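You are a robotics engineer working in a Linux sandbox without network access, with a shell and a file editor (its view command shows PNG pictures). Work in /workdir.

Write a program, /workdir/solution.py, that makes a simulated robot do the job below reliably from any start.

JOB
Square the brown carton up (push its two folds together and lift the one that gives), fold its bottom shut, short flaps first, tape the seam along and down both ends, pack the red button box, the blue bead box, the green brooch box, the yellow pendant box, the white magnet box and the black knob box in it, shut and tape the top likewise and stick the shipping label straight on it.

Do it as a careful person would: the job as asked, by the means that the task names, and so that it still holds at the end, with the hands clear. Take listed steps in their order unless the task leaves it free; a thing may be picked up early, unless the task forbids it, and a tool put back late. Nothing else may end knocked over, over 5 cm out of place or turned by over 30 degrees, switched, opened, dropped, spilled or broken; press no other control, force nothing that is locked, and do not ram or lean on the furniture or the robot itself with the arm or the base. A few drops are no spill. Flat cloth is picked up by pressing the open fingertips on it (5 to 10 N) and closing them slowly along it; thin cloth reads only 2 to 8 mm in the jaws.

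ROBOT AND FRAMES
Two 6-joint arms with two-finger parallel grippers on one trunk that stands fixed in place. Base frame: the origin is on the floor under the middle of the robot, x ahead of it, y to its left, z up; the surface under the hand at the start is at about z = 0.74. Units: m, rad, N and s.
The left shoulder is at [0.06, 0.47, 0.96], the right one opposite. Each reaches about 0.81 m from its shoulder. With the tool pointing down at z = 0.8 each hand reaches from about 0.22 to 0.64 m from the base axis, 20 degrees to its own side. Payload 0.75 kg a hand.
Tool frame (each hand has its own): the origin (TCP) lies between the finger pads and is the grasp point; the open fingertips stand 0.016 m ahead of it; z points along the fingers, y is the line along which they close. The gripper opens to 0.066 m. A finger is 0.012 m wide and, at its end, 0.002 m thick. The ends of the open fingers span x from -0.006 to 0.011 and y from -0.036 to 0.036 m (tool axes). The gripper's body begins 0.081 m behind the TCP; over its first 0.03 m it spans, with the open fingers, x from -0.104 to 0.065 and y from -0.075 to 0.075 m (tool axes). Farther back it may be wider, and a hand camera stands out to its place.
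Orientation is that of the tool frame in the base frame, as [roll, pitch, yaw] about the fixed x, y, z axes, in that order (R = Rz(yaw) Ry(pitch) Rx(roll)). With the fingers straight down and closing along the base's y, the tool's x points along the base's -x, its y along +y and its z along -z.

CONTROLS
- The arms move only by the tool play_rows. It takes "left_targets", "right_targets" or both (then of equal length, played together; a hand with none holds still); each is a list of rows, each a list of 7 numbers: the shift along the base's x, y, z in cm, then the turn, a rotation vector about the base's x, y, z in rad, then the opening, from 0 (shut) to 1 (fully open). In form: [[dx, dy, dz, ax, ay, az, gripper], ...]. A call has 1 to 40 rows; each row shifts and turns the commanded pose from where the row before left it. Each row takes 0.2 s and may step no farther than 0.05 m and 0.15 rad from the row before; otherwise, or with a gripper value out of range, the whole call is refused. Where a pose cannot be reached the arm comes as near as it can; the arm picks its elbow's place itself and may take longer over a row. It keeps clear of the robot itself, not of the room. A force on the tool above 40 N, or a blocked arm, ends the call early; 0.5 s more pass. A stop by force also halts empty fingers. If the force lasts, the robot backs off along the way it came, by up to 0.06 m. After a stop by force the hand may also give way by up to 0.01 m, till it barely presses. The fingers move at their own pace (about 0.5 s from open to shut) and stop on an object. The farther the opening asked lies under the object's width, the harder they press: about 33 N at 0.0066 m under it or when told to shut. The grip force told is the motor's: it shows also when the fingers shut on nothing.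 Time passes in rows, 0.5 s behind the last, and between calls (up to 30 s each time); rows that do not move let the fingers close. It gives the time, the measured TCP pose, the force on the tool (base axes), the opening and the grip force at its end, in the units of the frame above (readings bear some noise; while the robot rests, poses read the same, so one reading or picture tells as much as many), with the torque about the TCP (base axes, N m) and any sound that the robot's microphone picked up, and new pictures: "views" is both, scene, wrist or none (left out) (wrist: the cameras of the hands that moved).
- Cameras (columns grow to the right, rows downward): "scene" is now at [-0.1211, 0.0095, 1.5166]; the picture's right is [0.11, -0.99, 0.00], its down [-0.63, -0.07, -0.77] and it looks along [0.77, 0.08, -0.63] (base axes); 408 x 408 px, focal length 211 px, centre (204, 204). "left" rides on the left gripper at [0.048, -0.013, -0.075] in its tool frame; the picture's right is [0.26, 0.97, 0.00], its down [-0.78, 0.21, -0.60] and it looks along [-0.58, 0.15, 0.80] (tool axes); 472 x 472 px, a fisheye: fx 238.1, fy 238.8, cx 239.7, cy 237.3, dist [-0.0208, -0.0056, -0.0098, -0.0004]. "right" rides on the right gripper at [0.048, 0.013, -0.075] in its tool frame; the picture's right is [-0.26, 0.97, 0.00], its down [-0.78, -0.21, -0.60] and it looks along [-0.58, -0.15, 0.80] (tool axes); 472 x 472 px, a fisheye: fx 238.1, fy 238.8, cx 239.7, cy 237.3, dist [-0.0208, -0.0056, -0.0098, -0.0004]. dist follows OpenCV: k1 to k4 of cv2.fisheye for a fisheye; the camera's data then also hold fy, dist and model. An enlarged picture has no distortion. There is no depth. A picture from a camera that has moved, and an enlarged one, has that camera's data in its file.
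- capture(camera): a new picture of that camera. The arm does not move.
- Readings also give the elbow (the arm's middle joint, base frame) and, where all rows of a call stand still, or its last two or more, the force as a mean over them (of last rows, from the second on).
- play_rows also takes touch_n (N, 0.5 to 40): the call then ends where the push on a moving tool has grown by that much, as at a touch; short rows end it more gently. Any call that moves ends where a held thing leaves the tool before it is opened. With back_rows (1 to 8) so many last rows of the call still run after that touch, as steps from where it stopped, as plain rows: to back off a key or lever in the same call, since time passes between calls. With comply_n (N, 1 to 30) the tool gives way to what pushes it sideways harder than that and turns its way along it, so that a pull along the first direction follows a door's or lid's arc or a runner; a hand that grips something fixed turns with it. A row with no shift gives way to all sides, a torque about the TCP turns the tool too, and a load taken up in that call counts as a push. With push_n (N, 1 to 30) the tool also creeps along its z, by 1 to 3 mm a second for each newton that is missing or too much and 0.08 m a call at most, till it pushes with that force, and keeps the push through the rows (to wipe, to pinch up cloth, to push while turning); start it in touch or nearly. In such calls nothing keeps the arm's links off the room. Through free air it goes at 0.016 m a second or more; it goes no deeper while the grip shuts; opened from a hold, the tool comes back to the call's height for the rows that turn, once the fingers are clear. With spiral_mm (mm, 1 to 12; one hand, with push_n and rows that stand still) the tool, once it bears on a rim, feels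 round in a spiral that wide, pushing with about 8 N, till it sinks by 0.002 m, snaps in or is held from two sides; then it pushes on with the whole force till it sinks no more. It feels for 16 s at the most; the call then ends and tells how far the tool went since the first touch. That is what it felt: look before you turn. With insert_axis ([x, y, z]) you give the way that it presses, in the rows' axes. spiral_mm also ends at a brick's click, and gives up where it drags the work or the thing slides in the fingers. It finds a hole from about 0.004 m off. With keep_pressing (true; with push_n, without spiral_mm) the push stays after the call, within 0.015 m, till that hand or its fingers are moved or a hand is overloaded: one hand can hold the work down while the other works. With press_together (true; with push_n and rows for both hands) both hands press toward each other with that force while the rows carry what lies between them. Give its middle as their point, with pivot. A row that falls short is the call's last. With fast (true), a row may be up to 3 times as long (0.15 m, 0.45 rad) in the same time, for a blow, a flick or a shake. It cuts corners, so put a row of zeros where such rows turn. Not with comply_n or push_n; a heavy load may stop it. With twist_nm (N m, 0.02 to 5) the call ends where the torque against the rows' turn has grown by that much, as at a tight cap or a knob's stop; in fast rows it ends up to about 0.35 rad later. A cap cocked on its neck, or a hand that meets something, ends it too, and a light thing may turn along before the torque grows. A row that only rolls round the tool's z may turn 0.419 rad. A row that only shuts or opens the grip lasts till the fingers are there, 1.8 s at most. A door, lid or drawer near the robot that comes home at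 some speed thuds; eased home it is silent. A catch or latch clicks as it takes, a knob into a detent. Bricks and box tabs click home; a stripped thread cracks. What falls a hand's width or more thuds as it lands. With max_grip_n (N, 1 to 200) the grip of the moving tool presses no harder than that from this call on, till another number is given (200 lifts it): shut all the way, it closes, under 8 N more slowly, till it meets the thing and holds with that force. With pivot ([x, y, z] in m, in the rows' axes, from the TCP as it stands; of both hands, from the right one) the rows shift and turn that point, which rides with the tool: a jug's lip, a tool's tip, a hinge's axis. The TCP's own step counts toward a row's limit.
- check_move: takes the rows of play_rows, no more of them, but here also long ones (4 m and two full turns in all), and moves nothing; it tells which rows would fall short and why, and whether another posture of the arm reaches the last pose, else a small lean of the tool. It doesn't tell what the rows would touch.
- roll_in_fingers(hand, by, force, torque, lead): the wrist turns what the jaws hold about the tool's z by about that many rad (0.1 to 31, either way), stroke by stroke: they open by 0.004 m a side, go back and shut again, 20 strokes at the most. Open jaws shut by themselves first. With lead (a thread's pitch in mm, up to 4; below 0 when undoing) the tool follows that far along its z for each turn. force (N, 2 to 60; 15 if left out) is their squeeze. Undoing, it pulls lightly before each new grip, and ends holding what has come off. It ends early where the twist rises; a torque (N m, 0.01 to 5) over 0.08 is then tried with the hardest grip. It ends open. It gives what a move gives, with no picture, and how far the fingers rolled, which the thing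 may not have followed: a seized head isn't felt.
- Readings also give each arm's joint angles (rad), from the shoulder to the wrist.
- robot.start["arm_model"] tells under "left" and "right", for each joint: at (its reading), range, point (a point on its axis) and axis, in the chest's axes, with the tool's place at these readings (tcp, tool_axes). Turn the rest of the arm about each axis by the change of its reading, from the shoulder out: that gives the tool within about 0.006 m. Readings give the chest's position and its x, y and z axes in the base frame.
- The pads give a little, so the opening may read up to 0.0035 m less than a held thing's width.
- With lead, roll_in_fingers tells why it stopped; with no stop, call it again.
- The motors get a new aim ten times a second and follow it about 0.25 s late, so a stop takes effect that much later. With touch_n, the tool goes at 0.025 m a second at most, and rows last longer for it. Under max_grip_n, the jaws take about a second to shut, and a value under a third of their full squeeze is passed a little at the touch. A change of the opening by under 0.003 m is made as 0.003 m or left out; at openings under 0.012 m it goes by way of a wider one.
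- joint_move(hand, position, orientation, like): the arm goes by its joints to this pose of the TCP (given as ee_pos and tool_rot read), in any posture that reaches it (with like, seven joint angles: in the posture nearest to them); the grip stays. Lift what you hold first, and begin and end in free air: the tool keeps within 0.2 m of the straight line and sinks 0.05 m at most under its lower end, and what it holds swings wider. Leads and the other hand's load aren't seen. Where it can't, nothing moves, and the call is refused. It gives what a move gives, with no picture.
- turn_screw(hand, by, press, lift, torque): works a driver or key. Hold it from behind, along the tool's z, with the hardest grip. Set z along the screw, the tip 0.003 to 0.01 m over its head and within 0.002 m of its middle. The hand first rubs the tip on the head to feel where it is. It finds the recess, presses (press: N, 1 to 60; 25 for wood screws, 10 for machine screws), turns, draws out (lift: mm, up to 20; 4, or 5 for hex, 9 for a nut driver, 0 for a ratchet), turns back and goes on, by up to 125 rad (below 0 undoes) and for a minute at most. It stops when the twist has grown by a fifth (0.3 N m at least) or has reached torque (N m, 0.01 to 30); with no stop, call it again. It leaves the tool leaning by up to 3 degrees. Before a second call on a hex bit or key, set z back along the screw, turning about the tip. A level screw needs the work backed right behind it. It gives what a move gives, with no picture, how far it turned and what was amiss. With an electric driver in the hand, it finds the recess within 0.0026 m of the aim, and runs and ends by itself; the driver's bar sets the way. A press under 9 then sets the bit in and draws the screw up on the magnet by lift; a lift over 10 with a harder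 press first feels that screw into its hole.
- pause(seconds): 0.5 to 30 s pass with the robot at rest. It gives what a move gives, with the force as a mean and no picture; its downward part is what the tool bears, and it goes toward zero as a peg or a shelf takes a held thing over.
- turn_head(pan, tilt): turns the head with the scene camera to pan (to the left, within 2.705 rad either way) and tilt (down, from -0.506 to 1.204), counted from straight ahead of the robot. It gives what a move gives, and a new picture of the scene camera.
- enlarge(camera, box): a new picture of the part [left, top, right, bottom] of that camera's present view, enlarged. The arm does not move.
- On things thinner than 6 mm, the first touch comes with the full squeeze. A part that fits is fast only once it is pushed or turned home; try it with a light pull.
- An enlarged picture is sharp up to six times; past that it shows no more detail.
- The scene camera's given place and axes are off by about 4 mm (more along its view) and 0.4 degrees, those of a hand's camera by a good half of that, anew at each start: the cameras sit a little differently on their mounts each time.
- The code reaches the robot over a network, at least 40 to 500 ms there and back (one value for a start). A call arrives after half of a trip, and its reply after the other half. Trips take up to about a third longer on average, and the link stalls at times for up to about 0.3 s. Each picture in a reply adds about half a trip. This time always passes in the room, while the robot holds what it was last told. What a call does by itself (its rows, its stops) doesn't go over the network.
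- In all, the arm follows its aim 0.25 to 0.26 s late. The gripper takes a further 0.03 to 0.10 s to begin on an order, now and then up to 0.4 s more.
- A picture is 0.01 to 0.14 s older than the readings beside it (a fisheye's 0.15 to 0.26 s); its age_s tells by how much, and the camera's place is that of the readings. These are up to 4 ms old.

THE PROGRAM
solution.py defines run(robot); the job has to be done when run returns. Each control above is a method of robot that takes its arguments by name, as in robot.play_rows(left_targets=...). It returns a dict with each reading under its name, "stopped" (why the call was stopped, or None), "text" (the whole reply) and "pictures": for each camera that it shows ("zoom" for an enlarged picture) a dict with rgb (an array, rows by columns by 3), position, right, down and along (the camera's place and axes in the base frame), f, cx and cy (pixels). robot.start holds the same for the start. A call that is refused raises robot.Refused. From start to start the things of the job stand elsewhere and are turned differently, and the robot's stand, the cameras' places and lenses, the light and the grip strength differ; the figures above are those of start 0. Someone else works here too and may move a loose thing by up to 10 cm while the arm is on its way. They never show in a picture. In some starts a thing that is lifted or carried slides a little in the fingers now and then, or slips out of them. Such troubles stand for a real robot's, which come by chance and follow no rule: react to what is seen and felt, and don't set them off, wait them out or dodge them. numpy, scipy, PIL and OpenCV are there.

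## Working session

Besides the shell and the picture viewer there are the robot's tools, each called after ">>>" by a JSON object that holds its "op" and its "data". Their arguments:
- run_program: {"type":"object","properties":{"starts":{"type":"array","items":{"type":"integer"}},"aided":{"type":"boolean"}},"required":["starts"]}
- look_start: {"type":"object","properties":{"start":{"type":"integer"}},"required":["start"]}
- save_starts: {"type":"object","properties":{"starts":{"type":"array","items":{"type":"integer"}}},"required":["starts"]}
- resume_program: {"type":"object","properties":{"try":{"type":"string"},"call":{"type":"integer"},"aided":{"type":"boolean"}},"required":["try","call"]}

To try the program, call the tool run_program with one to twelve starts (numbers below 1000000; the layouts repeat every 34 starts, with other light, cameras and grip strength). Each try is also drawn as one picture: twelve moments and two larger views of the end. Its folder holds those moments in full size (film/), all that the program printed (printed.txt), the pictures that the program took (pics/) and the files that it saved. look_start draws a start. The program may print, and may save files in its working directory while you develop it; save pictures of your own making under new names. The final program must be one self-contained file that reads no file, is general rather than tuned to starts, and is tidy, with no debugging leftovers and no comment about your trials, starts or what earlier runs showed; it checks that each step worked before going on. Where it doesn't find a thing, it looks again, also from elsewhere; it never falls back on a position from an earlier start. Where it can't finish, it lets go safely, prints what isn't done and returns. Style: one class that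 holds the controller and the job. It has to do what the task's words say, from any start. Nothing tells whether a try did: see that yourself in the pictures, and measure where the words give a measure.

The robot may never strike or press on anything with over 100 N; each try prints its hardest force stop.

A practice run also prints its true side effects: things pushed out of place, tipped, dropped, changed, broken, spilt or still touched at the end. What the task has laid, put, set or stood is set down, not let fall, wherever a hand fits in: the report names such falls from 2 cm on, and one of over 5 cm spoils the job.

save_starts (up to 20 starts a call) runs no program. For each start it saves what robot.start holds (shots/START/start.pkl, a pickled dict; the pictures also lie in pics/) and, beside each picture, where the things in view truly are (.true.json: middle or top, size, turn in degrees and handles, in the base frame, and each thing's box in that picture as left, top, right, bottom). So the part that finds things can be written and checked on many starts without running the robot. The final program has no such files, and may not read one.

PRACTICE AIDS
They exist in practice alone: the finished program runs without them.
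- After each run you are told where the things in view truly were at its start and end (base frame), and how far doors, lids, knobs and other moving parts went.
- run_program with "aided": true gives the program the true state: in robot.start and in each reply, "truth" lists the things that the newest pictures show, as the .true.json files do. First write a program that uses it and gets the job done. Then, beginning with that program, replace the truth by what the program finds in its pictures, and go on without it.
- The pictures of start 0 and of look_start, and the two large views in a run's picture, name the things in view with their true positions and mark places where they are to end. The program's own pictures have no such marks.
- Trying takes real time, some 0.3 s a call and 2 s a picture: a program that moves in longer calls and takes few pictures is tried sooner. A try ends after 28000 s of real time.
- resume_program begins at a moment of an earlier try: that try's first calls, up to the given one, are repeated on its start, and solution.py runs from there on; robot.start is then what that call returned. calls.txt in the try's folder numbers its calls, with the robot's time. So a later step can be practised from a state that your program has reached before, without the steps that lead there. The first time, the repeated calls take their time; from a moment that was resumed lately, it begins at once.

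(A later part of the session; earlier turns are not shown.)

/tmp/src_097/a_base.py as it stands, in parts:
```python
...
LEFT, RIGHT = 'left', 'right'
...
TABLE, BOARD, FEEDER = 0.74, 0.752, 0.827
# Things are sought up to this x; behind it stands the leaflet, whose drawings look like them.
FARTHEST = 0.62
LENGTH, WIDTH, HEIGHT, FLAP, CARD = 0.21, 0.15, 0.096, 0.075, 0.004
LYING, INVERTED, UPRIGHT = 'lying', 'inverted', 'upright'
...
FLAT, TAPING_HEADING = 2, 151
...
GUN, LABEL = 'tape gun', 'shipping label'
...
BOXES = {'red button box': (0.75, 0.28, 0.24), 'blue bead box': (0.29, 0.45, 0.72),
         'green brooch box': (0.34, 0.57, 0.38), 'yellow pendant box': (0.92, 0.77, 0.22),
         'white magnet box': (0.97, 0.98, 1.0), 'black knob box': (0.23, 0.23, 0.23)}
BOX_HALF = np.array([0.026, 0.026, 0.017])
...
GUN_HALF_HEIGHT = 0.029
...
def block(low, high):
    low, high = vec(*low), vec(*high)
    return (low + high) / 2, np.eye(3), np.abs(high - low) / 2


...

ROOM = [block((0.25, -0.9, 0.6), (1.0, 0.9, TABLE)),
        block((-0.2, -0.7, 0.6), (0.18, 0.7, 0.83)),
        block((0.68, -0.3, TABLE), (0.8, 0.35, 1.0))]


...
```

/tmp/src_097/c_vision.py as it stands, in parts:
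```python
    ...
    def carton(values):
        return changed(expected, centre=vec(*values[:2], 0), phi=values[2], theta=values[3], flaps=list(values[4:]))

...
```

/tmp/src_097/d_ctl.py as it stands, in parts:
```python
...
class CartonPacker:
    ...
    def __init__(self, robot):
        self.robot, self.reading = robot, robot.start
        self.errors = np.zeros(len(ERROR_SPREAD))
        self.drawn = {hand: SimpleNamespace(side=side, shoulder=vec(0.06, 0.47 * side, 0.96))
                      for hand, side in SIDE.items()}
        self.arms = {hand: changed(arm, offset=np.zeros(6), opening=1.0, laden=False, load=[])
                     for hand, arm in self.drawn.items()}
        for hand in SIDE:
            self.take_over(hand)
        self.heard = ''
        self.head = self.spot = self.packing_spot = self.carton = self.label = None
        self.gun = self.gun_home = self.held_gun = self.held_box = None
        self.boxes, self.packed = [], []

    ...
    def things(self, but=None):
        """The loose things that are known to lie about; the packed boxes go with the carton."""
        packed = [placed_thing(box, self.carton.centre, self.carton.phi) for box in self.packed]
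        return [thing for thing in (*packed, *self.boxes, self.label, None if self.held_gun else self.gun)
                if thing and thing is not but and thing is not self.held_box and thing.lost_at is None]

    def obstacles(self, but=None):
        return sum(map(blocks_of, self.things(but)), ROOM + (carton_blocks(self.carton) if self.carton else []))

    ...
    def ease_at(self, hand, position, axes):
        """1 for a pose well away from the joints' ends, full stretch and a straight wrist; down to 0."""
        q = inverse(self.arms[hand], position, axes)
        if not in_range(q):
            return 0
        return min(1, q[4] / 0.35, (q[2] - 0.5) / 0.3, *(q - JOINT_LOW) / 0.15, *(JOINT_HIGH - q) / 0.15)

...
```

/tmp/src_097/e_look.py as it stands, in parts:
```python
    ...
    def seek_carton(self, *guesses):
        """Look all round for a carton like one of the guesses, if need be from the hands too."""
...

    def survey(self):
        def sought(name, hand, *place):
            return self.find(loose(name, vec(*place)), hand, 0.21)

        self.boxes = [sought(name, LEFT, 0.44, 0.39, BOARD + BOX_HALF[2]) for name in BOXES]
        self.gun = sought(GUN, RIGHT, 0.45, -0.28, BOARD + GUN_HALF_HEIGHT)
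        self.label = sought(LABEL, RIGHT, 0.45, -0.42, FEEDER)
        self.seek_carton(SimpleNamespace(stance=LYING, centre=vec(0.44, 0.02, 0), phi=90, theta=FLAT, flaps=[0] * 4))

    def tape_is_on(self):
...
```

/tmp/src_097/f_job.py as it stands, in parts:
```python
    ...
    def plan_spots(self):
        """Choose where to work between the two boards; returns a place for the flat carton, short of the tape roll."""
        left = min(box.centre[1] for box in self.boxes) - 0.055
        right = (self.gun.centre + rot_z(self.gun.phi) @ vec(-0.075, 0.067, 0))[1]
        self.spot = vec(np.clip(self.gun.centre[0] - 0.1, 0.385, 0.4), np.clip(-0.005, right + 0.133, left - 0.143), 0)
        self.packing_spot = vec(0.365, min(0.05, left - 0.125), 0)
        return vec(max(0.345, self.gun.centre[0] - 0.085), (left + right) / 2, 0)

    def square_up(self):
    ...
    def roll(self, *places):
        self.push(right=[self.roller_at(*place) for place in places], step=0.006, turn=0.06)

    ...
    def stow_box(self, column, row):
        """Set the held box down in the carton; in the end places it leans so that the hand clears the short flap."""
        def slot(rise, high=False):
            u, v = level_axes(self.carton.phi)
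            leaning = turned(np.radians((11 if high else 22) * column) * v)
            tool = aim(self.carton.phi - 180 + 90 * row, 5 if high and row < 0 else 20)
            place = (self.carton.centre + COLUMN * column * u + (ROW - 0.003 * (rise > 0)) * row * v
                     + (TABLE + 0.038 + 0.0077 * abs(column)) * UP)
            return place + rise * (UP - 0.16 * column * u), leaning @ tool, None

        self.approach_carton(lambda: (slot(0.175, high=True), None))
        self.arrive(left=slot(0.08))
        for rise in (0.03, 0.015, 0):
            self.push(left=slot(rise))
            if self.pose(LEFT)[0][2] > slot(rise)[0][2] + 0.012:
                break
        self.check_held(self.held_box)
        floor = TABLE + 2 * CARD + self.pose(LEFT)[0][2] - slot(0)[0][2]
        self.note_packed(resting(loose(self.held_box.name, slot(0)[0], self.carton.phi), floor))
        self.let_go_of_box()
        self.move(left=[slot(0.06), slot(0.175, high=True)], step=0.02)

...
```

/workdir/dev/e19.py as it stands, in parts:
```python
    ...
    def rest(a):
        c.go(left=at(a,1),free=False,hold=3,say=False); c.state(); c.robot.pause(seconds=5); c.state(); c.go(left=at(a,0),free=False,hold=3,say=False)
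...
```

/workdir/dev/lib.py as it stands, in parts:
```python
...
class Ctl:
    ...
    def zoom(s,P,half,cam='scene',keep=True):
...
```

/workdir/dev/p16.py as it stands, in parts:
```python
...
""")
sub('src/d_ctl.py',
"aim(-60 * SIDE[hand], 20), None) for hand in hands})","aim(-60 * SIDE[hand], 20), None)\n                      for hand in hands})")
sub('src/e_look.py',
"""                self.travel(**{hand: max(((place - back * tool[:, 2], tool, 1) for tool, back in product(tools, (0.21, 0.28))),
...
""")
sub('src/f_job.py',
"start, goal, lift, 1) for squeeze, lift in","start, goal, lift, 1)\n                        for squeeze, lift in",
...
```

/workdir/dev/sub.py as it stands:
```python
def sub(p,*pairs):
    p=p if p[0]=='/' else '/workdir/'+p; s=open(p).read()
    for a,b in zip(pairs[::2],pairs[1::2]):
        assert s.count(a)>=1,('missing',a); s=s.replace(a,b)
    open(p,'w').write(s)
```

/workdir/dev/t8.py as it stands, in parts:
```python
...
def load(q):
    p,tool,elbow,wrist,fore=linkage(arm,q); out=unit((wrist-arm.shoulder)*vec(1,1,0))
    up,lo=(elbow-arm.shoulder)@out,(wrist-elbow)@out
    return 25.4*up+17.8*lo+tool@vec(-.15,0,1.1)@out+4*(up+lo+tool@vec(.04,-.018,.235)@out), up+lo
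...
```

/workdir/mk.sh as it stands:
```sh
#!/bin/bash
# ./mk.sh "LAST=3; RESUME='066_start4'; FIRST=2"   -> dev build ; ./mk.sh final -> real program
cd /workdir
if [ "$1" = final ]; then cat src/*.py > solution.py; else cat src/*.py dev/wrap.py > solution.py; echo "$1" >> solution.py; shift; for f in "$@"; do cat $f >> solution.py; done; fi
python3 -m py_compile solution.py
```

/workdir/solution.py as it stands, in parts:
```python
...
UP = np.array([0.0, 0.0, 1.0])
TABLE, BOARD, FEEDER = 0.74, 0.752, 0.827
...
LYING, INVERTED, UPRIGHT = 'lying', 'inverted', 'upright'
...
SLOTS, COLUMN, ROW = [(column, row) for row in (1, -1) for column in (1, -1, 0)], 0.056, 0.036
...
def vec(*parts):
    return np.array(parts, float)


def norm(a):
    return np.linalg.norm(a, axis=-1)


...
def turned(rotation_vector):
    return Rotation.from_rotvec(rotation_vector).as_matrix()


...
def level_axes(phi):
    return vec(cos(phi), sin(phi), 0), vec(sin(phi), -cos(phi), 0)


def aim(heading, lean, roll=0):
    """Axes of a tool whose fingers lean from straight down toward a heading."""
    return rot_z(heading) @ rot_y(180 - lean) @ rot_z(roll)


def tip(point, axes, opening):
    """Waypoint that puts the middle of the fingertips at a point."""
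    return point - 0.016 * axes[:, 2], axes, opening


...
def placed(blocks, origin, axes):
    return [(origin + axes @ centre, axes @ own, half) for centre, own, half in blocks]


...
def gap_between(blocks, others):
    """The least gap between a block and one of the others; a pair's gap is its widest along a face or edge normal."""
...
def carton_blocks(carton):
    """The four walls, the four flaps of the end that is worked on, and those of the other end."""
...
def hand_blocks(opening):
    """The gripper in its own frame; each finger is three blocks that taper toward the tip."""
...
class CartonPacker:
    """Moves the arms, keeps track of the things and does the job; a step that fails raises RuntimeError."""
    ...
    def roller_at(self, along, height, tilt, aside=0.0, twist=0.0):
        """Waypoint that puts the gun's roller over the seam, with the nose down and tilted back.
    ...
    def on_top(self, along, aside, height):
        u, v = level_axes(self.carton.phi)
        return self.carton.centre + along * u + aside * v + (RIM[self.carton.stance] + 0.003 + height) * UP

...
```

```bash
cd /workdir; cat dev/mock2.py; ls shots | tr '\n' ' '; grep -n FARTHEST src/*.py | cut -c1-150
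```

```text
"""dry run: python3 dev/mock2.py START...  (perfect tracking; warns of near collisions, singular wrists, long reach)"""
import sys,os,io,contextlib,pickle,json,numpy as np
from scipy.spatial.transform import Rotation as Rot
os.makedirs(f'/tmp/mock{os.getpid()}',exist_ok=True); os.chdir(f'/tmp/mock{os.getpid()}')
sys.path.insert(0,'/workdir'); import solution as S
from solution import *
class Robot:
    class Refused(Exception): pass
    def __init__(s,start):
        st=pickle.load(open(f'/workdir/shots/{start}/start.pkl','rb')); s.pics=st['pictures']
        s.truth=[t for c in ('scene','left','right') for t in json.load(open(f'/workdir/shots/{start}/pics/000_{c}.true.json'))['things']]
        s.q={h:np.array(st[h+'_joint angles'])[[0,1,3,4,5,6]] for h in SIDE}; s.w={h:.066 for h in SIDE}; s.t=0; s.n=0; s.pic=0
        s.arm={h:SimpleNamespace(side=k,shoulder=vec(.06,.47*k,.96)) for h,k in SIDE.items()}; s.start=s.reply()
        t=[t for t in s.truth if 'inside' in t['name']][0]; u,v=level_axes(t['yaw']+180)
        s.start['carton']=SimpleNamespace(stance=LYING,centre=vec(*t['top'][:2],0)+.042*v-.075*u,phi=t['yaw']+180,theta=2,flaps=[0]*4)
    def reply(s):
        s.n+=1; r={'stopped':None,'text':'heard: rip','time_s':s.t,'truth':s.truth,'pictures':{**s.pics,'zoom':s.pics['scene']}}
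        for h in SIDE:
            p,R=forward(s.arm[h],s.q[h]); r.update({h+'_ee_pos':p,h+'_tool_rot':Rot.from_matrix(R).as_euler('xyz'),h+'_ft_force':np.zeros(3),h+'_grip_width':s.w[h],h+'_grasp_force':0.,h+'_joint angles':np.insert(s.q[h],2,0)})
        return r
    def __getattr__(s,n):
        s.pic+=n in('enlarge','capture'); return lambda **k: s.reply()
W={}
def warn(kind,tag,val,start):
    k=(tag,kind); W.setdefault(k,{}); W[k][start]=min(val,W[k].get(start,9))
S.fit_loose=lambda *a:None; S.fit_held_label=lambda *a:float(os.environ.get("ASKEW",0)); S.TRIES=1
class Mocked(Dev):
    def find_carton(s,slack=0,theta_slack=0,flap_slack=0,**e): s.carton=changed(s.carton,**e); R.pic+=1
    def seek_carton(s,*g): s.carton=R.start['carton']
    def find(s,t,*a,**k):
        s.scene_view(t.centre,.2); n='red tape gun' if t.name==GUN else t.name
        if n in s.T: f=s.true_thing(n,90 if n in BOXES else 180)
        else: f=s.true_thing(LABEL,180); f.centre=f.centre+rot_z(f.phi)@vec(.004,.146,-.046)
        vars(t).update(vars(f)); return t
    def find_held_gun(s):
        s.sagged = not getattr(s, 'sagged', 0) and 'settle' in caller(); s.note_held_gun(changed(s.held_gun, axes=rot_y(-47 if s.sagged else -GUN_LEAN[s.carton.stance]) @ np.diag([1., -1, -1])))
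    def tape_is_on(s): return True
    def free_hands(s): pass
    def label_on_top(s): s.step_aside(LEFT,RIGHT); return SimpleNamespace(centre=s.on_top(0,-.026,0),phi=s.carton.phi)
    def calibrate(s):
        S.adjust_errors=lambda *a:(np.zeros(36),np.full(16,99)); super().calibrate()
    def play(s,paths,touching=(),**k):
        tag=S.caller(); n=max(map(len,paths.values())); things=s.obstacles(); nc=len(things)
        c=s.carton; things=sum(map(blocks_of,s.things()),ROOM)
        for i in range(n):
            for h,p in paths.items():
                q,g=p[i]; step=np.abs(q-R.q[h]).max(); R.q[h]=q; R.w[h]=g*.066 if g else .051 if 'box' in tag else .022 if 'gun' in tag or h==RIGHT and s.held_gun else .003 if 'pinch' in tag or R.w[h]==.003 else 0
                if q[4]<.25: warn('q5 '+h,tag,q[4],START)
                if step>.7: warn('-jstep '+h,tag,-step,START)
                m=np.minimum(q-JOINT_LOW,JOINT_HIGH-q)
                if m.min()<.08: warn(f'limit{m.argmin()} '+h,tag,m.min(),START)
                d=norm(linkage(s.arms[h],q)[3]-s.arms[h].shoulder)
                r=norm((linkage(s.arms[h],q)[3]-s.arms[h].shoulder)[:2])
                if s.arms[h].laden and r>.525: warn('-laden r',tag,-r,START)
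                if d>.582: warn('-reach '+h,tag,-d,START)
            if i%2 and i<n-1: continue
            B={h:arm_blocks(s.arms[h],R.q[h],R.w[h]/.066,s.arms[h].load) for h in SIDE}
            g=clearance(skin(B[LEFT]),B[RIGHT])
            if g<.015: warn('arms',tag,g,START)
            for h in paths:
                body=skin(B[h][:5]+B[h][-1:]); g=clearance(body,things)
                if g<.012: warn('things '+h,tag,g,START)
                if c and 'travel' in tag or 'aside' in tag or 'approach' in tag:
                    g=clearance(skin(B[h]),s.obstacles())
                    if g<.01: warn('travel '+h,tag,g,START)
        R.t+=.6+.2*n; CartonPacker.play(s,paths,touching,**k)
exec(os.environ.get('SET',''),vars(S))
S.Mocked=Mocked; S.CLASS='Mocked'
for START in sys.argv[1:]:
    R=Robot(START)
    with contextlib.redirect_stdout(io.StringIO()): run(R)
    print(START,round(R.t),'s',R.n,'calls',R.pic,'pics',end='; ')
print()
for k,v in W.items(): print(*k,' '.join(f'{a}:{b:.3f}' for a,b in sorted(v.items(),key=lambda x:x[1])[:5]),f'({len(v)})')
0 1 10 11 12 13 14 15 16 17 18 19 2 3 4 5 6 7 8 9 src/a_base.py:24:FARTHEST = 0.62
src/c_vision.py:195:              if place.centre[0] < FARTHEST)
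```

>>> {"op": "save_starts", "data": {"starts": [20,21,22,23,24,25,26,27,28,29,30,31]}}

```text
shots/20: start.pkl, pics/000_scene.true.json, pics/000_right.true.json, pics/000_left.true.json
shots/21: start.pkl, pics/000_scene.true.json, pics/000_right.true.json, pics/000_left.true.json
shots/22: start.pkl, pics/000_scene.true.json, pics/000_right.true.json, pics/000_left.true.json
shots/23: start.pkl, pics/000_scene.true.json, pics/000_right.true.json, pics/000_left.true.json
shots/24: start.pkl, pics/000_scene.true.json, pics/000_right.true.json, pics/000_left.true.json
shots/25: start.pkl, pics/000_scene.true.json, pics/000_right.true.json, pics/000_left.true.json
shots/26: start.pkl, pics/000_scene.true.json, pics/000_right.true.json, pics/000_left.true.json
shots/27: start.pkl, pics/000_scene.true.json, pics/000_right.true.json, pics/000_left.true.json
shots/28: start.pkl, pics/000_scene.true.json, pics/000_right.true.json, pics/000_left.true.json
shots/29: start.pkl, pics/000_scene.true.json, pics/000_right.true.json, pics/000_left.true.json
shots/30: start.pkl, pics/000_scene.true.json, pics/000_right.true.json, pics/000_left.true.json
shots/31: start.pkl, pics/000_scene.true.json, pics/000_right.true.json, pics/000_left.true.json
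```

```bash
cd /workdir && python3 - <<'EOF'
import json,numpy as np
for s in range(32):
    T={t['name']:t for c in ('scene','left','right') for t in json.load(open(f'shots/{s}/pics/000_{c}.true.json'))['things']}
    def g(n): 
        t=T.get(n); return '%4d %4d %4d'%(t['centre'][0]*1000,t['centre'][1]*1000,t['yaw']) if t else ' '*14
    B=np.array([t['centre'] for n,t in T.items() if n.endswith('box')])
    print('%2d'%s,'boxes',(B.min(0)[:2]*1000).astype(int),(B.max(0)[:2]*1000).astype(int),'label',g('shipping label'),'leaf',g('carton leaflet'),[ (n,np.round(t.get('centre',[0,0])[:2],2).tolist()) for n,t in T.items() if not any(k in n for k in ('box','carton','label','tape','board'))])
EOF
```

```text
 0 boxes [393 381] [581 491] label  493 -320  -87 leaf                []
 1 boxes [373 277] [468 457] label  445 -469  -86 leaf                []
 2 boxes [307 239] [488 336] label  413 -471  -87 leaf                []
 3 boxes [345 235] [529 339] label  435 -449  -91 leaf                []
 4 boxes [395 303] [575 397] label  500 -407  -90 leaf                []
 5 boxes [345 253] [527 351] label  428 -473  -89 leaf                []
 6 boxes [396 244] [583 354] label  483 -435  -91 leaf                []
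 7 boxes [330 231] [510 325] label  449 -467  -92 leaf                []
 8 boxes [399 251] [581 350] label  500 -457  -90 leaf                []
 9 boxes [345 253] [525 347] label  431 -476  -89 leaf                []
10 boxes [337 274] [520 374] label  449 -414  -88 leaf                []
11 boxes [345 254] [451 440] label  450 -476  -84 leaf                []
12 boxes [361 360] [466 546] label  500 -407  -90 leaf                []
13 boxes [294 295] [391 477] label  396 -475  -94 leaf                []
14 boxes [305 245] [491 351] label  466 -467  -90 leaf                [('orange t-shirt', [0.66, 0.52])]
15 boxes [373 400] [468 580] label  479 -375  -88 leaf                []
16 boxes [384 295] [567 396] label  477 -406  -88 leaf                []
17 boxes [359 329] [539 424] label  428 -361  -91 leaf                []
18 boxes [357 208] [538 305] label  449 -525  -85 leaf                []
19 boxes [351 337] [540 451] label  428 -343  -91 leaf                []
20 boxes [438 189] [628 302] label  566 -523  -92 leaf                []
21 boxes [329 238] [511 336] label  422 -436  -90 leaf                []
22 boxes [429 347] [615 453] label  547 -372  -90 leaf                []
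23 boxes [363 328] [548 432] label  469 -362  -90 leaf                []
24 boxes [343 185] [524 283] label  446 -517  -91 leaf                []
25 boxes [319 277] [515 409] label  443 -465  -88 leaf                []
26 boxes [309 226] [417 414] label  438 -474  -93 leaf                []
27 boxes [358 373] [544 479] label  433 -317  -88 leaf                []
28 boxes [372 353] [552 448] label  436 -341  -89 leaf                []
29 boxes [406 278] [593 387] label  511 -425  -95 leaf                []
30 boxes [406 328] [589 428] label  507 -376  -93 leaf                []
31 boxes [326 288] [513 395] label  433 -398  -90 leaf                []
```

```bash
cd /workdir && ./mk.sh "LIMIT=7200" && cat > dev/t11.py <<'EOF'
import sys; sys.path.insert(0,'/workdir')
from solution import *
def slot(c,column,row,rise,high=False,lean=20,cl=22):
    u, v = level_axes(c.phi)
    leaning = turned(np.radians((11 if high else cl) * column) * v)
    tool = aim(c.phi - 180 + 90 * row, 5 if high and row < 0 else lean)
    place = (c.centre + COLUMN * column * u + (ROW - 0.003 * (rise > 0)) * row * v + (TABLE + 0.038 + 0.0077 * abs(column)) * UP)
    return place + rise * (UP - 0.16 * column * u), leaning @ tool
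for x,y,phi,lean in ((.365,.05,90,20),(.365,.028,90,20),(.365,.005,90,20),(.345,.005,90,20),(.345,.012,90,20),(.345,.012,90,15),(.365,.012,90,12),(.345,.012,105,20),(.345,.012,75,20)):
    c=SimpleNamespace(stance=UPRIGHT,centre=vec(x,y,0),phi=phi,theta=90,flaps=[-34,0,-34,0])
    print(x,y,phi,lean,[[round(1000*norm(p-.2*R[:,2]-vec(.06,.47,.96))) for p,R in (slot(c,col,row,r,r>.1,lean) for r in (0,.08,.175))] for col,row in ((1,-1),(0,-1),(-1,-1))],
      [round(1000*gap_between(placed(hand_blocks(.8),*slot(c,1,-1,0,False,lean)),[b])) for b in carton_blocks(c)[:8]])
EOF
python3 dev/t11.py; python3 - <<'EOF'
import json
for s in (24,26):
    T={t['name']:t for c in ('scene','left','right') for t in json.load(open(f'/workdir/shots/{s}/pics/000_{c}.true.json'))['things']}
    print(T['order board'])
EOF
```

```text
0.365 0.05 90 20 [[550, 568, 554], [539, 547, 545], [528, 526, 539]] [24, 9, 17, 51, -3, -1, 18, 50]
0.365 0.028 90 20 [[568, 585, 572], [556, 564, 562], [545, 543, 556]] [24, 9, 17, 51, -3, -1, 18, 50]
0.365 0.005 90 20 [[586, 604, 590], [575, 583, 580], [563, 560, 574]] [24, 9, 17, 51, -3, -1, 18, 50]
0.345 0.005 90 20 [[575, 593, 580], [563, 571, 571], [551, 548, 564]] [24, 9, 17, 51, -3, -1, 18, 50]
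0.345 0.012 90 20 [[569, 587, 575], [557, 566, 565], [545, 543, 558]] [24, 9, 17, 51, -3, -1, 18, 50]
0.345 0.012 90 15 [[562, 580, 575], [548, 557, 565], [534, 532, 558]] [21, 11, 25, 51, -15, 1, 25, 50]
0.365 0.012 90 12 [[568, 587, 584], [554, 563, 575], [539, 538, 568]] [19, 11, 29, 51, -22, 2, 30, 50]
0.345 0.012 105 20 [[563, 582, 579], [550, 557, 569], [536, 531, 561]] [24, 9, 17, 51, -3, -1, 18, 50]
0.345 0.012 75 20 [[573, 589, 570], [564, 572, 562], [554, 554, 557]] [24, 9, 17, 51, -3, -1, 18, 50]
{'name': 'order board', 'centre': [0.433, 0.234, 0.746], 'size': [0.2, 0.28, 0.012], 'yaw': -91.0, 'tilt': 0, 'foot_top_z': [0.74, 0.752], 'box': [348, 85, 455, 201]}
{'name': 'order board', 'centre': [0.363, 0.32, 0.746], 'size': [0.2, 0.28, 0.012], 'yaw': 175.0, 'tilt': 0, 'foot_top_z': [0.74, 0.752], 'box': [336, 33, 492, 203]}
```

```bash
cd /workdir && python3 - <<'EOF'
import cv2,glob,json,numpy as np,os
ims=[]
for s,k in ((20,-1),(22,40),(24,-1)):
    Z=sorted(glob.glob(f'runs/098_start{s}/pics/*zoom.png'),key=lambda p:int(os.path.basename(p).split('_')[0]))
    p=Z[k] if s!=20 else Z[1]
    im=cv2.imread(p); c=json.load(open(p[:-3]+'json'))
    for x in (.25,.3,.35,.4):
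        pts=[]
        for y in (-.3,.3):
            d=np.array([x,y,.74])-c['position']; pts.append((int(c['cx']+c['f']*(d@c['right'])/(d@c['along'])),int(c['cy']+c['f']*(d@c['down'])/(d@c['along']))))
        cv2.line(im,*pts,(0,255,0),1); cv2.putText(im,str(x),(2,pts[0][1]),0,.4,(0,255,0),1)
    ims.append(cv2.resize(im,(408,408)))
cv2.imwrite('v.png',np.hstack(ims))
EOF
```

```text
(no output)
```

View /workdir/v.png

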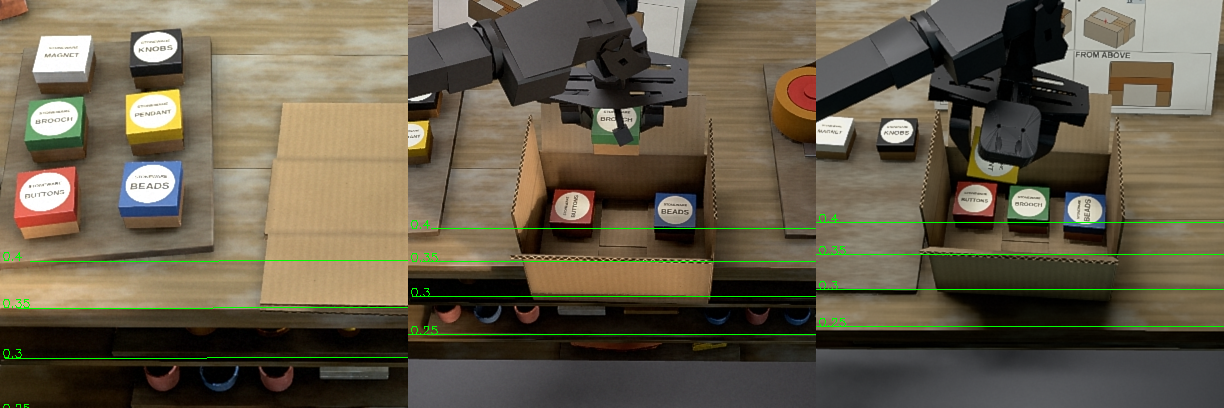

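```bash
cd /workdir && python3 - <<'EOF'
import cv2,glob,json,numpy as np,os,pickle
ims=[]
for s in range(32):
    c=pickle.load(open(f'shots/{s}/start.pkl','rb'))['pictures']['scene']
    T={t['name']:t for k in ('scene','left','right') for t in json.load(open(f'shots/{s}/pics/000_{k}.true.json'))['things']}
    y,x=np.meshgrid(np.linspace(.5,-.5,330),np.linspace(.45,.15,100))
    d=np.stack([x,y,x*0+.74],-1)-c['position']
    z=d@c['along']; im=cv2.remap(np.ascontiguousarray(c['rgb'][...,::-1]),(c['cx']-.5+c['f']*(d@c['right'])/z).astype('f'),(c['cy']-.5+c['f']*(d@c['down'])/z).astype('f'),cv2.INTER_CUBIC)
    lx=T['shipping label']['centre'][0]
    for xx in (.2,.25,.3,.35): cv2.line(im,(0,int((.45-xx)*330)),(12 if xx==.25 else 6,int((.45-xx)*330)),(0,255,0),1)
    for a in range(0,330,30): cv2.line(im,(a,int((.45-lx+.21)*330)),(a+6,int((.45-lx+.21)*330)),(0,0,255),1)
    cv2.putText(im,str(s),(15,14),0,.5,(0,255,255),1); ims.append(im)
cv2.imwrite('v.png',np.vstack([np.hstack(ims[i:i+4]) for i in range(0,32,4)]))
EOF
```

```text
(no output)
```

View /workdir/v.png

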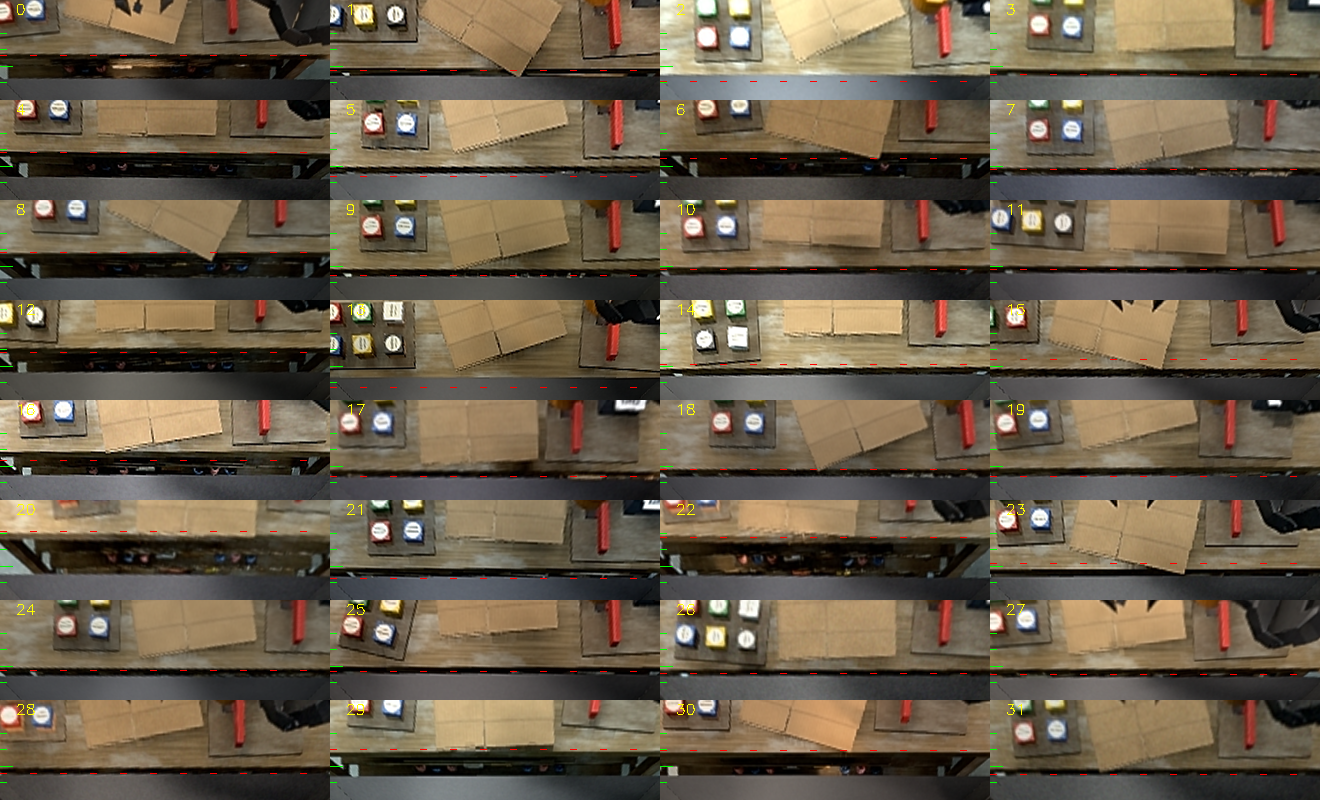

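```bash
cd /workdir && cat > dev/p17.py <<'EOF'
from sub import sub
sub('src/a_base.py',
"""# Things are sought up to this x; behind it stands the leaflet, whose drawings look like them.
FARTHEST = 0.62
""","""# Things are sought up to so far behind their expected place; the leaflet at the back has drawings that look like them.
FARTHEST = 0.15
""",
"""ROOM = [block((0.25, -0.9, 0.6), (1.0, 0.9, TABLE)),
        block((-0.2, -0.7, 0.6), (0.18, 0.7, 0.83)),
        block((0.68, -0.3, TABLE), (0.8, 0.35, 1.0))]
""","""# The table and the robot's base.
ROOM = [block((0.25, -0.9, 0.6), (1.0, 0.9, TABLE)), block((-0.2, -0.7, 0.6), (0.18, 0.7, 0.83))]
""")
sub('src/c_vision.py',"if place.centre[0] < FARTHEST)","if place.centre[0] < thing.centre[0] + FARTHEST)")
sub('src/d_ctl.py',
"self.boxes, self.packed = [], []","self.room, self.boxes, self.packed = ROOM, [], []",
"self.things(but)), ROOM + (","self.things(but)), self.room + (")
sub('src/e_look.py',
"""    def survey(self):
""","""    def survey(self):
        \"\"\"Find the gun, which tells how the table stands to the robot, and from it the rest.\"\"\"
""",
"""        self.boxes = [sought(name, LEFT, 0.44, 0.39, BOARD + BOX_HALF[2]) for name in BOXES]
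        self.gun = sought(GUN, RIGHT, 0.45, -0.28, BOARD + GUN_HALF_HEIGHT)
        self.label = sought(LABEL, RIGHT, 0.45, -0.42, FEEDER)
        self.seek_carton(SimpleNamespace(stance=LYING, centre=vec(0.44, 0.02, 0), phi=90, theta=FLAT, flaps=[0] * 4))
""","""        self.gun = sought(GUN, RIGHT, 0.48, -0.28, BOARD + GUN_HALF_HEIGHT)
        x, y, _ = self.gun.centre
        leaflet = block((x + 0.23, y, TABLE), (x + 0.4, y + 0.65, 1.0))
        self.room = ROOM + [leaflet]
        self.label = sought(LABEL, RIGHT, x, y - 0.15, FEEDER)
        self.boxes = [sought(name, LEFT, x - 0.02, y + 0.66, BOARD + BOX_HALF[2]) for name in BOXES]
        self.seek_carton(SimpleNamespace(stance=LYING, centre=vec(0.44, y + 0.3, 0), phi=90, theta=FLAT, flaps=[0] * 4))
""")
sub('src/f_job.py',
'''        """Choose where to work between the two boards; returns a place for the flat carton, short of the tape roll."""
''','''        """Choose where to work: between the two boards, and no farther from the table's edge than is needed.

        Returns a place for the flat carton, short of the tape roll."""
''',
"""        self.spot = vec(np.clip(self.gun.centre[0] - 0.1, 0.385, 0.4), np.clip(-0.005, right + 0.133, left - 0.143), 0)
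        self.packing_spot = vec(0.365, min(0.05, left - 0.125), 0)
        return vec(max(0.345, self.gun.centre[0] - 0.085), (left + right) / 2, 0)
""","""        edge = self.gun.centre[0] - 0.23
        ahead = max(0, edge - 0.32)
        self.spot = vec(np.clip(edge + 0.13, 0.385, 0.4) + ahead, np.clip(-0.005 - ahead, right + 0.133, left - 0.143), 0)
        self.packing_spot = vec(0.365 + 0.8 * ahead, min(0.05, left - 0.125), 0)
        return vec(max(0.345, edge + 0.145), (left + right) / 2, 0)
""",
'''        """Set the held box down in the carton; in the end places it leans so that the hand clears the short flap."""
''','''        """Set the held box down in the carton; the hand leans clear of the flaps, as far as the arm reaches."""
''',
"""            tool = aim(self.carton.phi - 180 + 90 * row, 5 if high and row < 0 else 20)
            place = (self.carton.centre + COLUMN * column * u + (ROW - 0.003 * (rise > 0)) * row * v
                     + (TABLE + 0.038 + 0.0077 * abs(column)) * UP)
            return place + rise * (UP - 0.16 * column * u), leaning @ tool, None
""","""            tools = [leaning @ aim(self.carton.phi - 180 + 90 * row, lean)
                     for lean in range(5 if high and row < 0 else 20, -5, -3)]
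            place = (self.carton.centre + (COLUMN - 0.16 * rise) * column * u + (ROW - 0.003 * (rise > 0)) * row * v
                     + (TABLE + 0.038 + 0.0077 * abs(column) + rise) * UP)
            return place, max(tools, key=lambda axes: min(0.35, self.ease_at(LEFT, place, axes))), None
""")
sub('dev/mock2.py',"s.things()),ROOM)","s.things()),s.room)")
EOF
cd dev && python3 p17.py && cd .. && ./mk.sh "LIMIT=7200" && (timeout 550 python3 dev/mock2.py 20 22 > /tmp/m1.txt 2>&1 & timeout 550 python3 dev/mock2.py 24 13 > /tmp/m2.txt 2>&1; wait; cut -c1-150 /tmp/m1.txt /tmp/m2.txt)
```

```text
FAILED 6 RuntimeError('a hand cannot reach its place') ['lay_tape:1672', 'hold_top:1637', 'travel:978', 'clear_route:958']
20 229 s 145 calls 45 pics; 22 710 s 380 calls 81 pics; 
slide_flat:1197/move -reach left 20:-0.585 (1)
stand_up:1306/move q5 right 20:0.246 (1)
shift_carton:1450/approach_carton q5 left 20:0.179 (1)
shift_carton:1451/arrive q5 left 20:0.172 (1)
shift_carton:1452/push_both q5 left 20:0.178 (1)
settle_gun:1581/push arms 20:0.000 22:0.000 (2)
settle_gun:1582/move arms 20:0.000 22:0.000 (2)
park:1003/wait_at -reach right 22:-0.602 (1)
shift_carton:1451/arrive -reach left 22:-0.587 (1)
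shift_carton:1452/push_both -reach left 22:-0.585 (1)
lay_tape:1673/roll q5 right 22:0.173 (1)
hold_top:1639/push arms 22:0.012 (1)
press_on_wall:1623/roll arms 22:0.007 (1)
lay_tape:1682/roll arms 22:0.007 (1)
lay_tape:1684/roll arms 22:0.007 (1)
shift_carton:1453/move_both -reach left 22:-0.582 (1)
grip_gun:1512/arrive things right 22:0.011 (1)
grip_gun:1513/grip things right 22:0.011 (1)
lay_tape:1674/move q5 right 22:0.216 (1)
lay_tape:1684/roll things right 22:0.008 (1)
lay_tape:1685/move things right 22:0.011 (1)
return_gun:1603/withdraw things right 22:0.006 (1)
24 732 s 386 calls 83 pics; 13 727 s 385 calls 83 pics; 
grip_gun:1512/arrive q5 right 24:0.191 (1)
grip_gun:1513/grip q5 right 24:0.191 (1)
settle_gun:1581/push arms 24:0.000 13:0.000 (2)
settle_gun:1582/move arms 24:0.000 13:0.000 (2)
lay_tape:1673/roll q5 right 13:0.143 24:0.143 (2)
lay_tape:1674/move q5 right 24:0.187 13:0.189 (2)
hold_top:1639/push arms 24:0.012 13:0.012 (2)
press_on_wall:1623/roll arms 13:0.007 24:0.007 (2)
lay_tape:1682/roll arms 13:0.007 24:0.007 (2)
lay_tape:1684/roll arms 13:0.007 24:0.007 (2)
return_gun:1599/travel q5 right 24:0.162 (1)
return_gun:1600/push q5 right 24:0.171 (1)
return_gun:1603/withdraw q5 right 24:0.170 (1)
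return_gun:1604/move q5 right 24:0.200 (1)
stow_box:1854/approach_carton -reach left 24:-0.599 (1)
stow_box:1855/arrive -reach left 24:-0.591 (1)
stow_box:1857/push -reach left 24:-0.593 (1)
let_go_of_box:1794/grip -reach left 24:-0.586 (1)
stow_box:1864/move -reach left 24:-0.590 (1)
pick_box:1776/approach -reach left 24:-0.586 (1)
fetch_gun:1505/approach q5 right 24:0.209 (1)
grip_gun:1511/arrive q5 right 24:0.204 (1)
grip_gun:1512/arrive things right 13:0.011 24:0.011 (2)
grip_gun:1513/grip things right 24:0.011 13:0.011 (2)
lay_tape:1684/roll things right 13:0.008 24:0.008 (2)
lay_tape:1685/move things right 13:0.011 24:0.011 (2)
return_gun:1603/withdraw things right 13:0.006 24:0.006 (2)
dab_label:1963/move -reach left 24:-0.583 (1)
park:1003/wait_at -reach right 13:-0.603 (1)
```

```bash
cd /workdir && cat > dev/t12.py <<'EOF'
import sys; sys.path.insert(0,'/workdir')
from solution import *
s=CartonPacker.__new__(CartonPacker)
for stance,k in ((INVERTED,7),(UPRIGHT,20)):
  vars(s).update(pickle.load(open(f'/workdir/runs/095_start180/state{k}.pkl','rb')))
  print(stance)
  for x,y,phi in ((.385,-.005,151),(.4,-.005,151),(.4,.03,151),(.41,-.005,151),(.41,-.015,151),(.42,-.005,151),(.42,-.015,151),(.42,-.03,151),(.43,-.015,151)):
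    s.carton=SimpleNamespace(stance=stance,centre=vec(x,y,0),phi=phi,theta=90,flaps=[90]*4)
    L=[round(1000*norm((lambda w:w[0]-.2*w[1][:,2])(tip(s.on_top(a,b,h),aim(phi+hd,l),0))-vec(.06,.47,.96))) for a,b,h,hd,l in ((.07,0,.08,180,30),(.07,0,.06,180,30),(.07,0,.08,170,30),(.06,0,.08,180,25),(-.055,.057,.08,102,47),(-.03,.01,.08,120,35),(.02,.15,.09,120,35))]
    R=[round(1000*norm(((lambda w:w[0]-.2*w[1][:,2])(s.roller_at(*p))-vec(.06,-.47,.96))[:2])) for p in ((-.15,.03,-8,-.07),(-.135,-.06,-1),(-.127,-.049,-2.5),(-.088,-.045,-8,0,-4),(-.097,.018,-8),(-.097,-.018,-10,-.005))]
    print(x,y,phi,L,R)
EOF
python3 dev/t12.py
```

```text
inverted
0.385 -0.005 151 [479, 470, 470, 502, 569, 546, 486] [429, 458, 458, 454, 456, 456]
0.4 -0.005 151 [484, 475, 476, 508, 581, 555, 498] [443, 471, 471, 467, 468, 469]
0.4 0.03 151 [456, 447, 449, 480, 563, 534, 484] [456, 490, 489, 486, 487, 487]
0.41 -0.005 151 [488, 479, 480, 512, 589, 562, 506] [452, 480, 480, 476, 477, 478]
0.41 -0.015 151 [496, 487, 488, 520, 594, 568, 510] [449, 475, 475, 471, 472, 473]
0.42 -0.005 151 [492, 483, 484, 516, 597, 569, 514] [462, 489, 488, 484, 486, 487]
0.42 -0.015 151 [500, 491, 492, 524, 602, 575, 518] [459, 484, 484, 480, 481, 482]
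0.42 -0.03 151 [512, 504, 504, 536, 610, 585, 525] [454, 477, 477, 473, 474, 475]
0.43 -0.015 151 [504, 496, 497, 528, 610, 582, 526] [468, 493, 492, 488, 490, 491]
upright
0.385 -0.005 151 [449, 443, 440, 473, 550, 521, 458] [443, 471, 471, 470, 470, 471]
0.4 -0.005 151 [455, 449, 447, 479, 562, 532, 470] [457, 484, 484, 483, 483, 484]
0.4 0.03 151 [426, 419, 418, 450, 544, 509, 455] [470, 503, 503, 501, 502, 502]
0.41 -0.005 151 [459, 453, 451, 483, 570, 539, 478] [466, 493, 493, 491, 492, 493]
0.41 -0.015 151 [468, 462, 459, 492, 576, 545, 483] [463, 488, 488, 486, 487, 488]
0.42 -0.005 151 [464, 458, 456, 488, 578, 546, 487] [475, 502, 502, 500, 500, 502]
0.42 -0.015 151 [472, 466, 464, 496, 584, 552, 491] [472, 497, 497, 495, 496, 497]
0.42 -0.03 151 [485, 479, 476, 509, 592, 563, 498] [468, 490, 490, 488, 489, 490]
0.43 -0.015 151 [477, 471, 469, 501, 592, 560, 500] [482, 506, 506, 504, 504, 506]
```

```bash
cd /workdir && cat > dev/p18.py <<'EOF'
from sub import sub
sub('src/f_job.py',
"""        ahead = max(0, edge - 0.32)
        self.spot = vec(np.clip(edge + 0.13, 0.385, 0.4) + ahead, np.clip(-0.005 - ahead, right + 0.133, left - 0.143), 0)
        self.packing_spot = vec(0.365 + 0.8 * ahead, min(0.05, left - 0.125), 0)
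""","""        self.spot = vec(np.interp(edge, (0.255, 0.27, 0.31, 0.345), (0.385, 0.4, 0.4, 0.413)),
                        np.clip(-0.005, right + 0.133, left - 0.143), 0)
        self.packing_spot = vec(np.interp(edge, (0.3, 0.345), (0.365, 0.384)), min(0.05, left - 0.125), 0)
""",
"between the two boards, and no farther from the table's edge than is needed.","between the two boards, within easy reach and not too near the table's edge.")
EOF
cd dev && python3 p18.py && cd .. && ./mk.sh "LIMIT=7200" && (timeout 550 python3 dev/mock2.py 20 > /tmp/m1.txt 2>&1 & timeout 550 python3 dev/mock2.py 22 > /tmp/m2.txt 2>&1; wait; cut -c1-150 /tmp/m1.txt /tmp/m2.txt | grep -v "arms\|things right")
```

```text
20 732 s 385 calls 83 pics; 
slide_flat:1197/move -reach left 20:-0.585 (1)
shift_carton:1450/approach_carton q5 left 20:0.163 (1)
shift_carton:1451/arrive q5 left 20:0.157 (1)
shift_carton:1452/push_both q5 left 20:0.164 (1)
hold_top:1637/travel -reach left 20:-0.593 (1)
hold_top:1638/arrive -reach left 20:-0.587 (1)
hold_top:1639/push -reach left 20:-0.585 (1)
lay_tape:1673/roll q5 right 20:0.197 (1)
return_gun:1599/travel q5 right 20:0.149 (1)
return_gun:1600/push q5 right 20:0.146 (1)
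return_gun:1603/withdraw q5 right 20:0.146 (1)
shift_carton:1452/push_both -reach left 20:-0.586 (1)
shift_carton:1453/move_both -reach left 20:-0.594 (1)
stow_box:1854/approach_carton -reach left 20:-0.605 (1)
pick_box:1776/approach -reach left 20:-0.595 (1)
stow_box:1855/arrive -reach left 20:-0.593 (1)
stow_box:1857/push -reach left 20:-0.592 (1)
let_go_of_box:1794/grip -reach left 20:-0.589 (1)
stow_box:1864/move -reach left 20:-0.593 (1)
pick_box:1785/move -reach left 20:-0.582 (1)
fetch_gun:1505/approach q5 right 20:0.224 (1)
grip_gun:1511/arrive q5 right 20:0.196 (1)
grip_gun:1512/arrive q5 right 20:0.150 (1)
grip_gun:1513/grip q5 right 20:0.150 (1)
fetch_gun:1508/travel q5 right 20:0.215 (1)
lay_tape:1674/move q5 right 20:0.237 (1)
return_gun:1604/move q5 right 20:0.184 (1)
22 710 s 380 calls 81 pics; 
park:1003/wait_at -reach right 22:-0.602 (1)
shift_carton:1451/arrive -reach left 22:-0.589 (1)
shift_carton:1452/push_both -reach left 22:-0.587 (1)
hold_top:1637/travel -reach left 22:-0.584 (1)
lay_tape:1673/roll q5 right 22:0.179 (1)
shift_carton:1453/move_both -reach left 22:-0.584 (1)
lay_tape:1674/move q5 right 22:0.222 (1)
```

```bash
cd /workdir && sed -i 's/else 20, -5, -3)\]/else 20, -20, -3)]/' src/f_job.py && ./mk.sh "LIMIT=7200" && timeout 550 python3 dev/mock2.py 20 2>&1 | grep "stow\|pick\|FAIL\|calls"
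```

```text
20 732 s 385 calls 83 pics; 
stow_box:1854/approach_carton -reach left 20:-0.605 (1)
pick_box:1776/approach -reach left 20:-0.595 (1)
stow_box:1855/arrive -reach left 20:-0.593 (1)
stow_box:1857/push -reach left 20:-0.592 (1)
stow_box:1864/move -reach left 20:-0.593 (1)
pick_box:1785/move -reach left 20:-0.582 (1)
```

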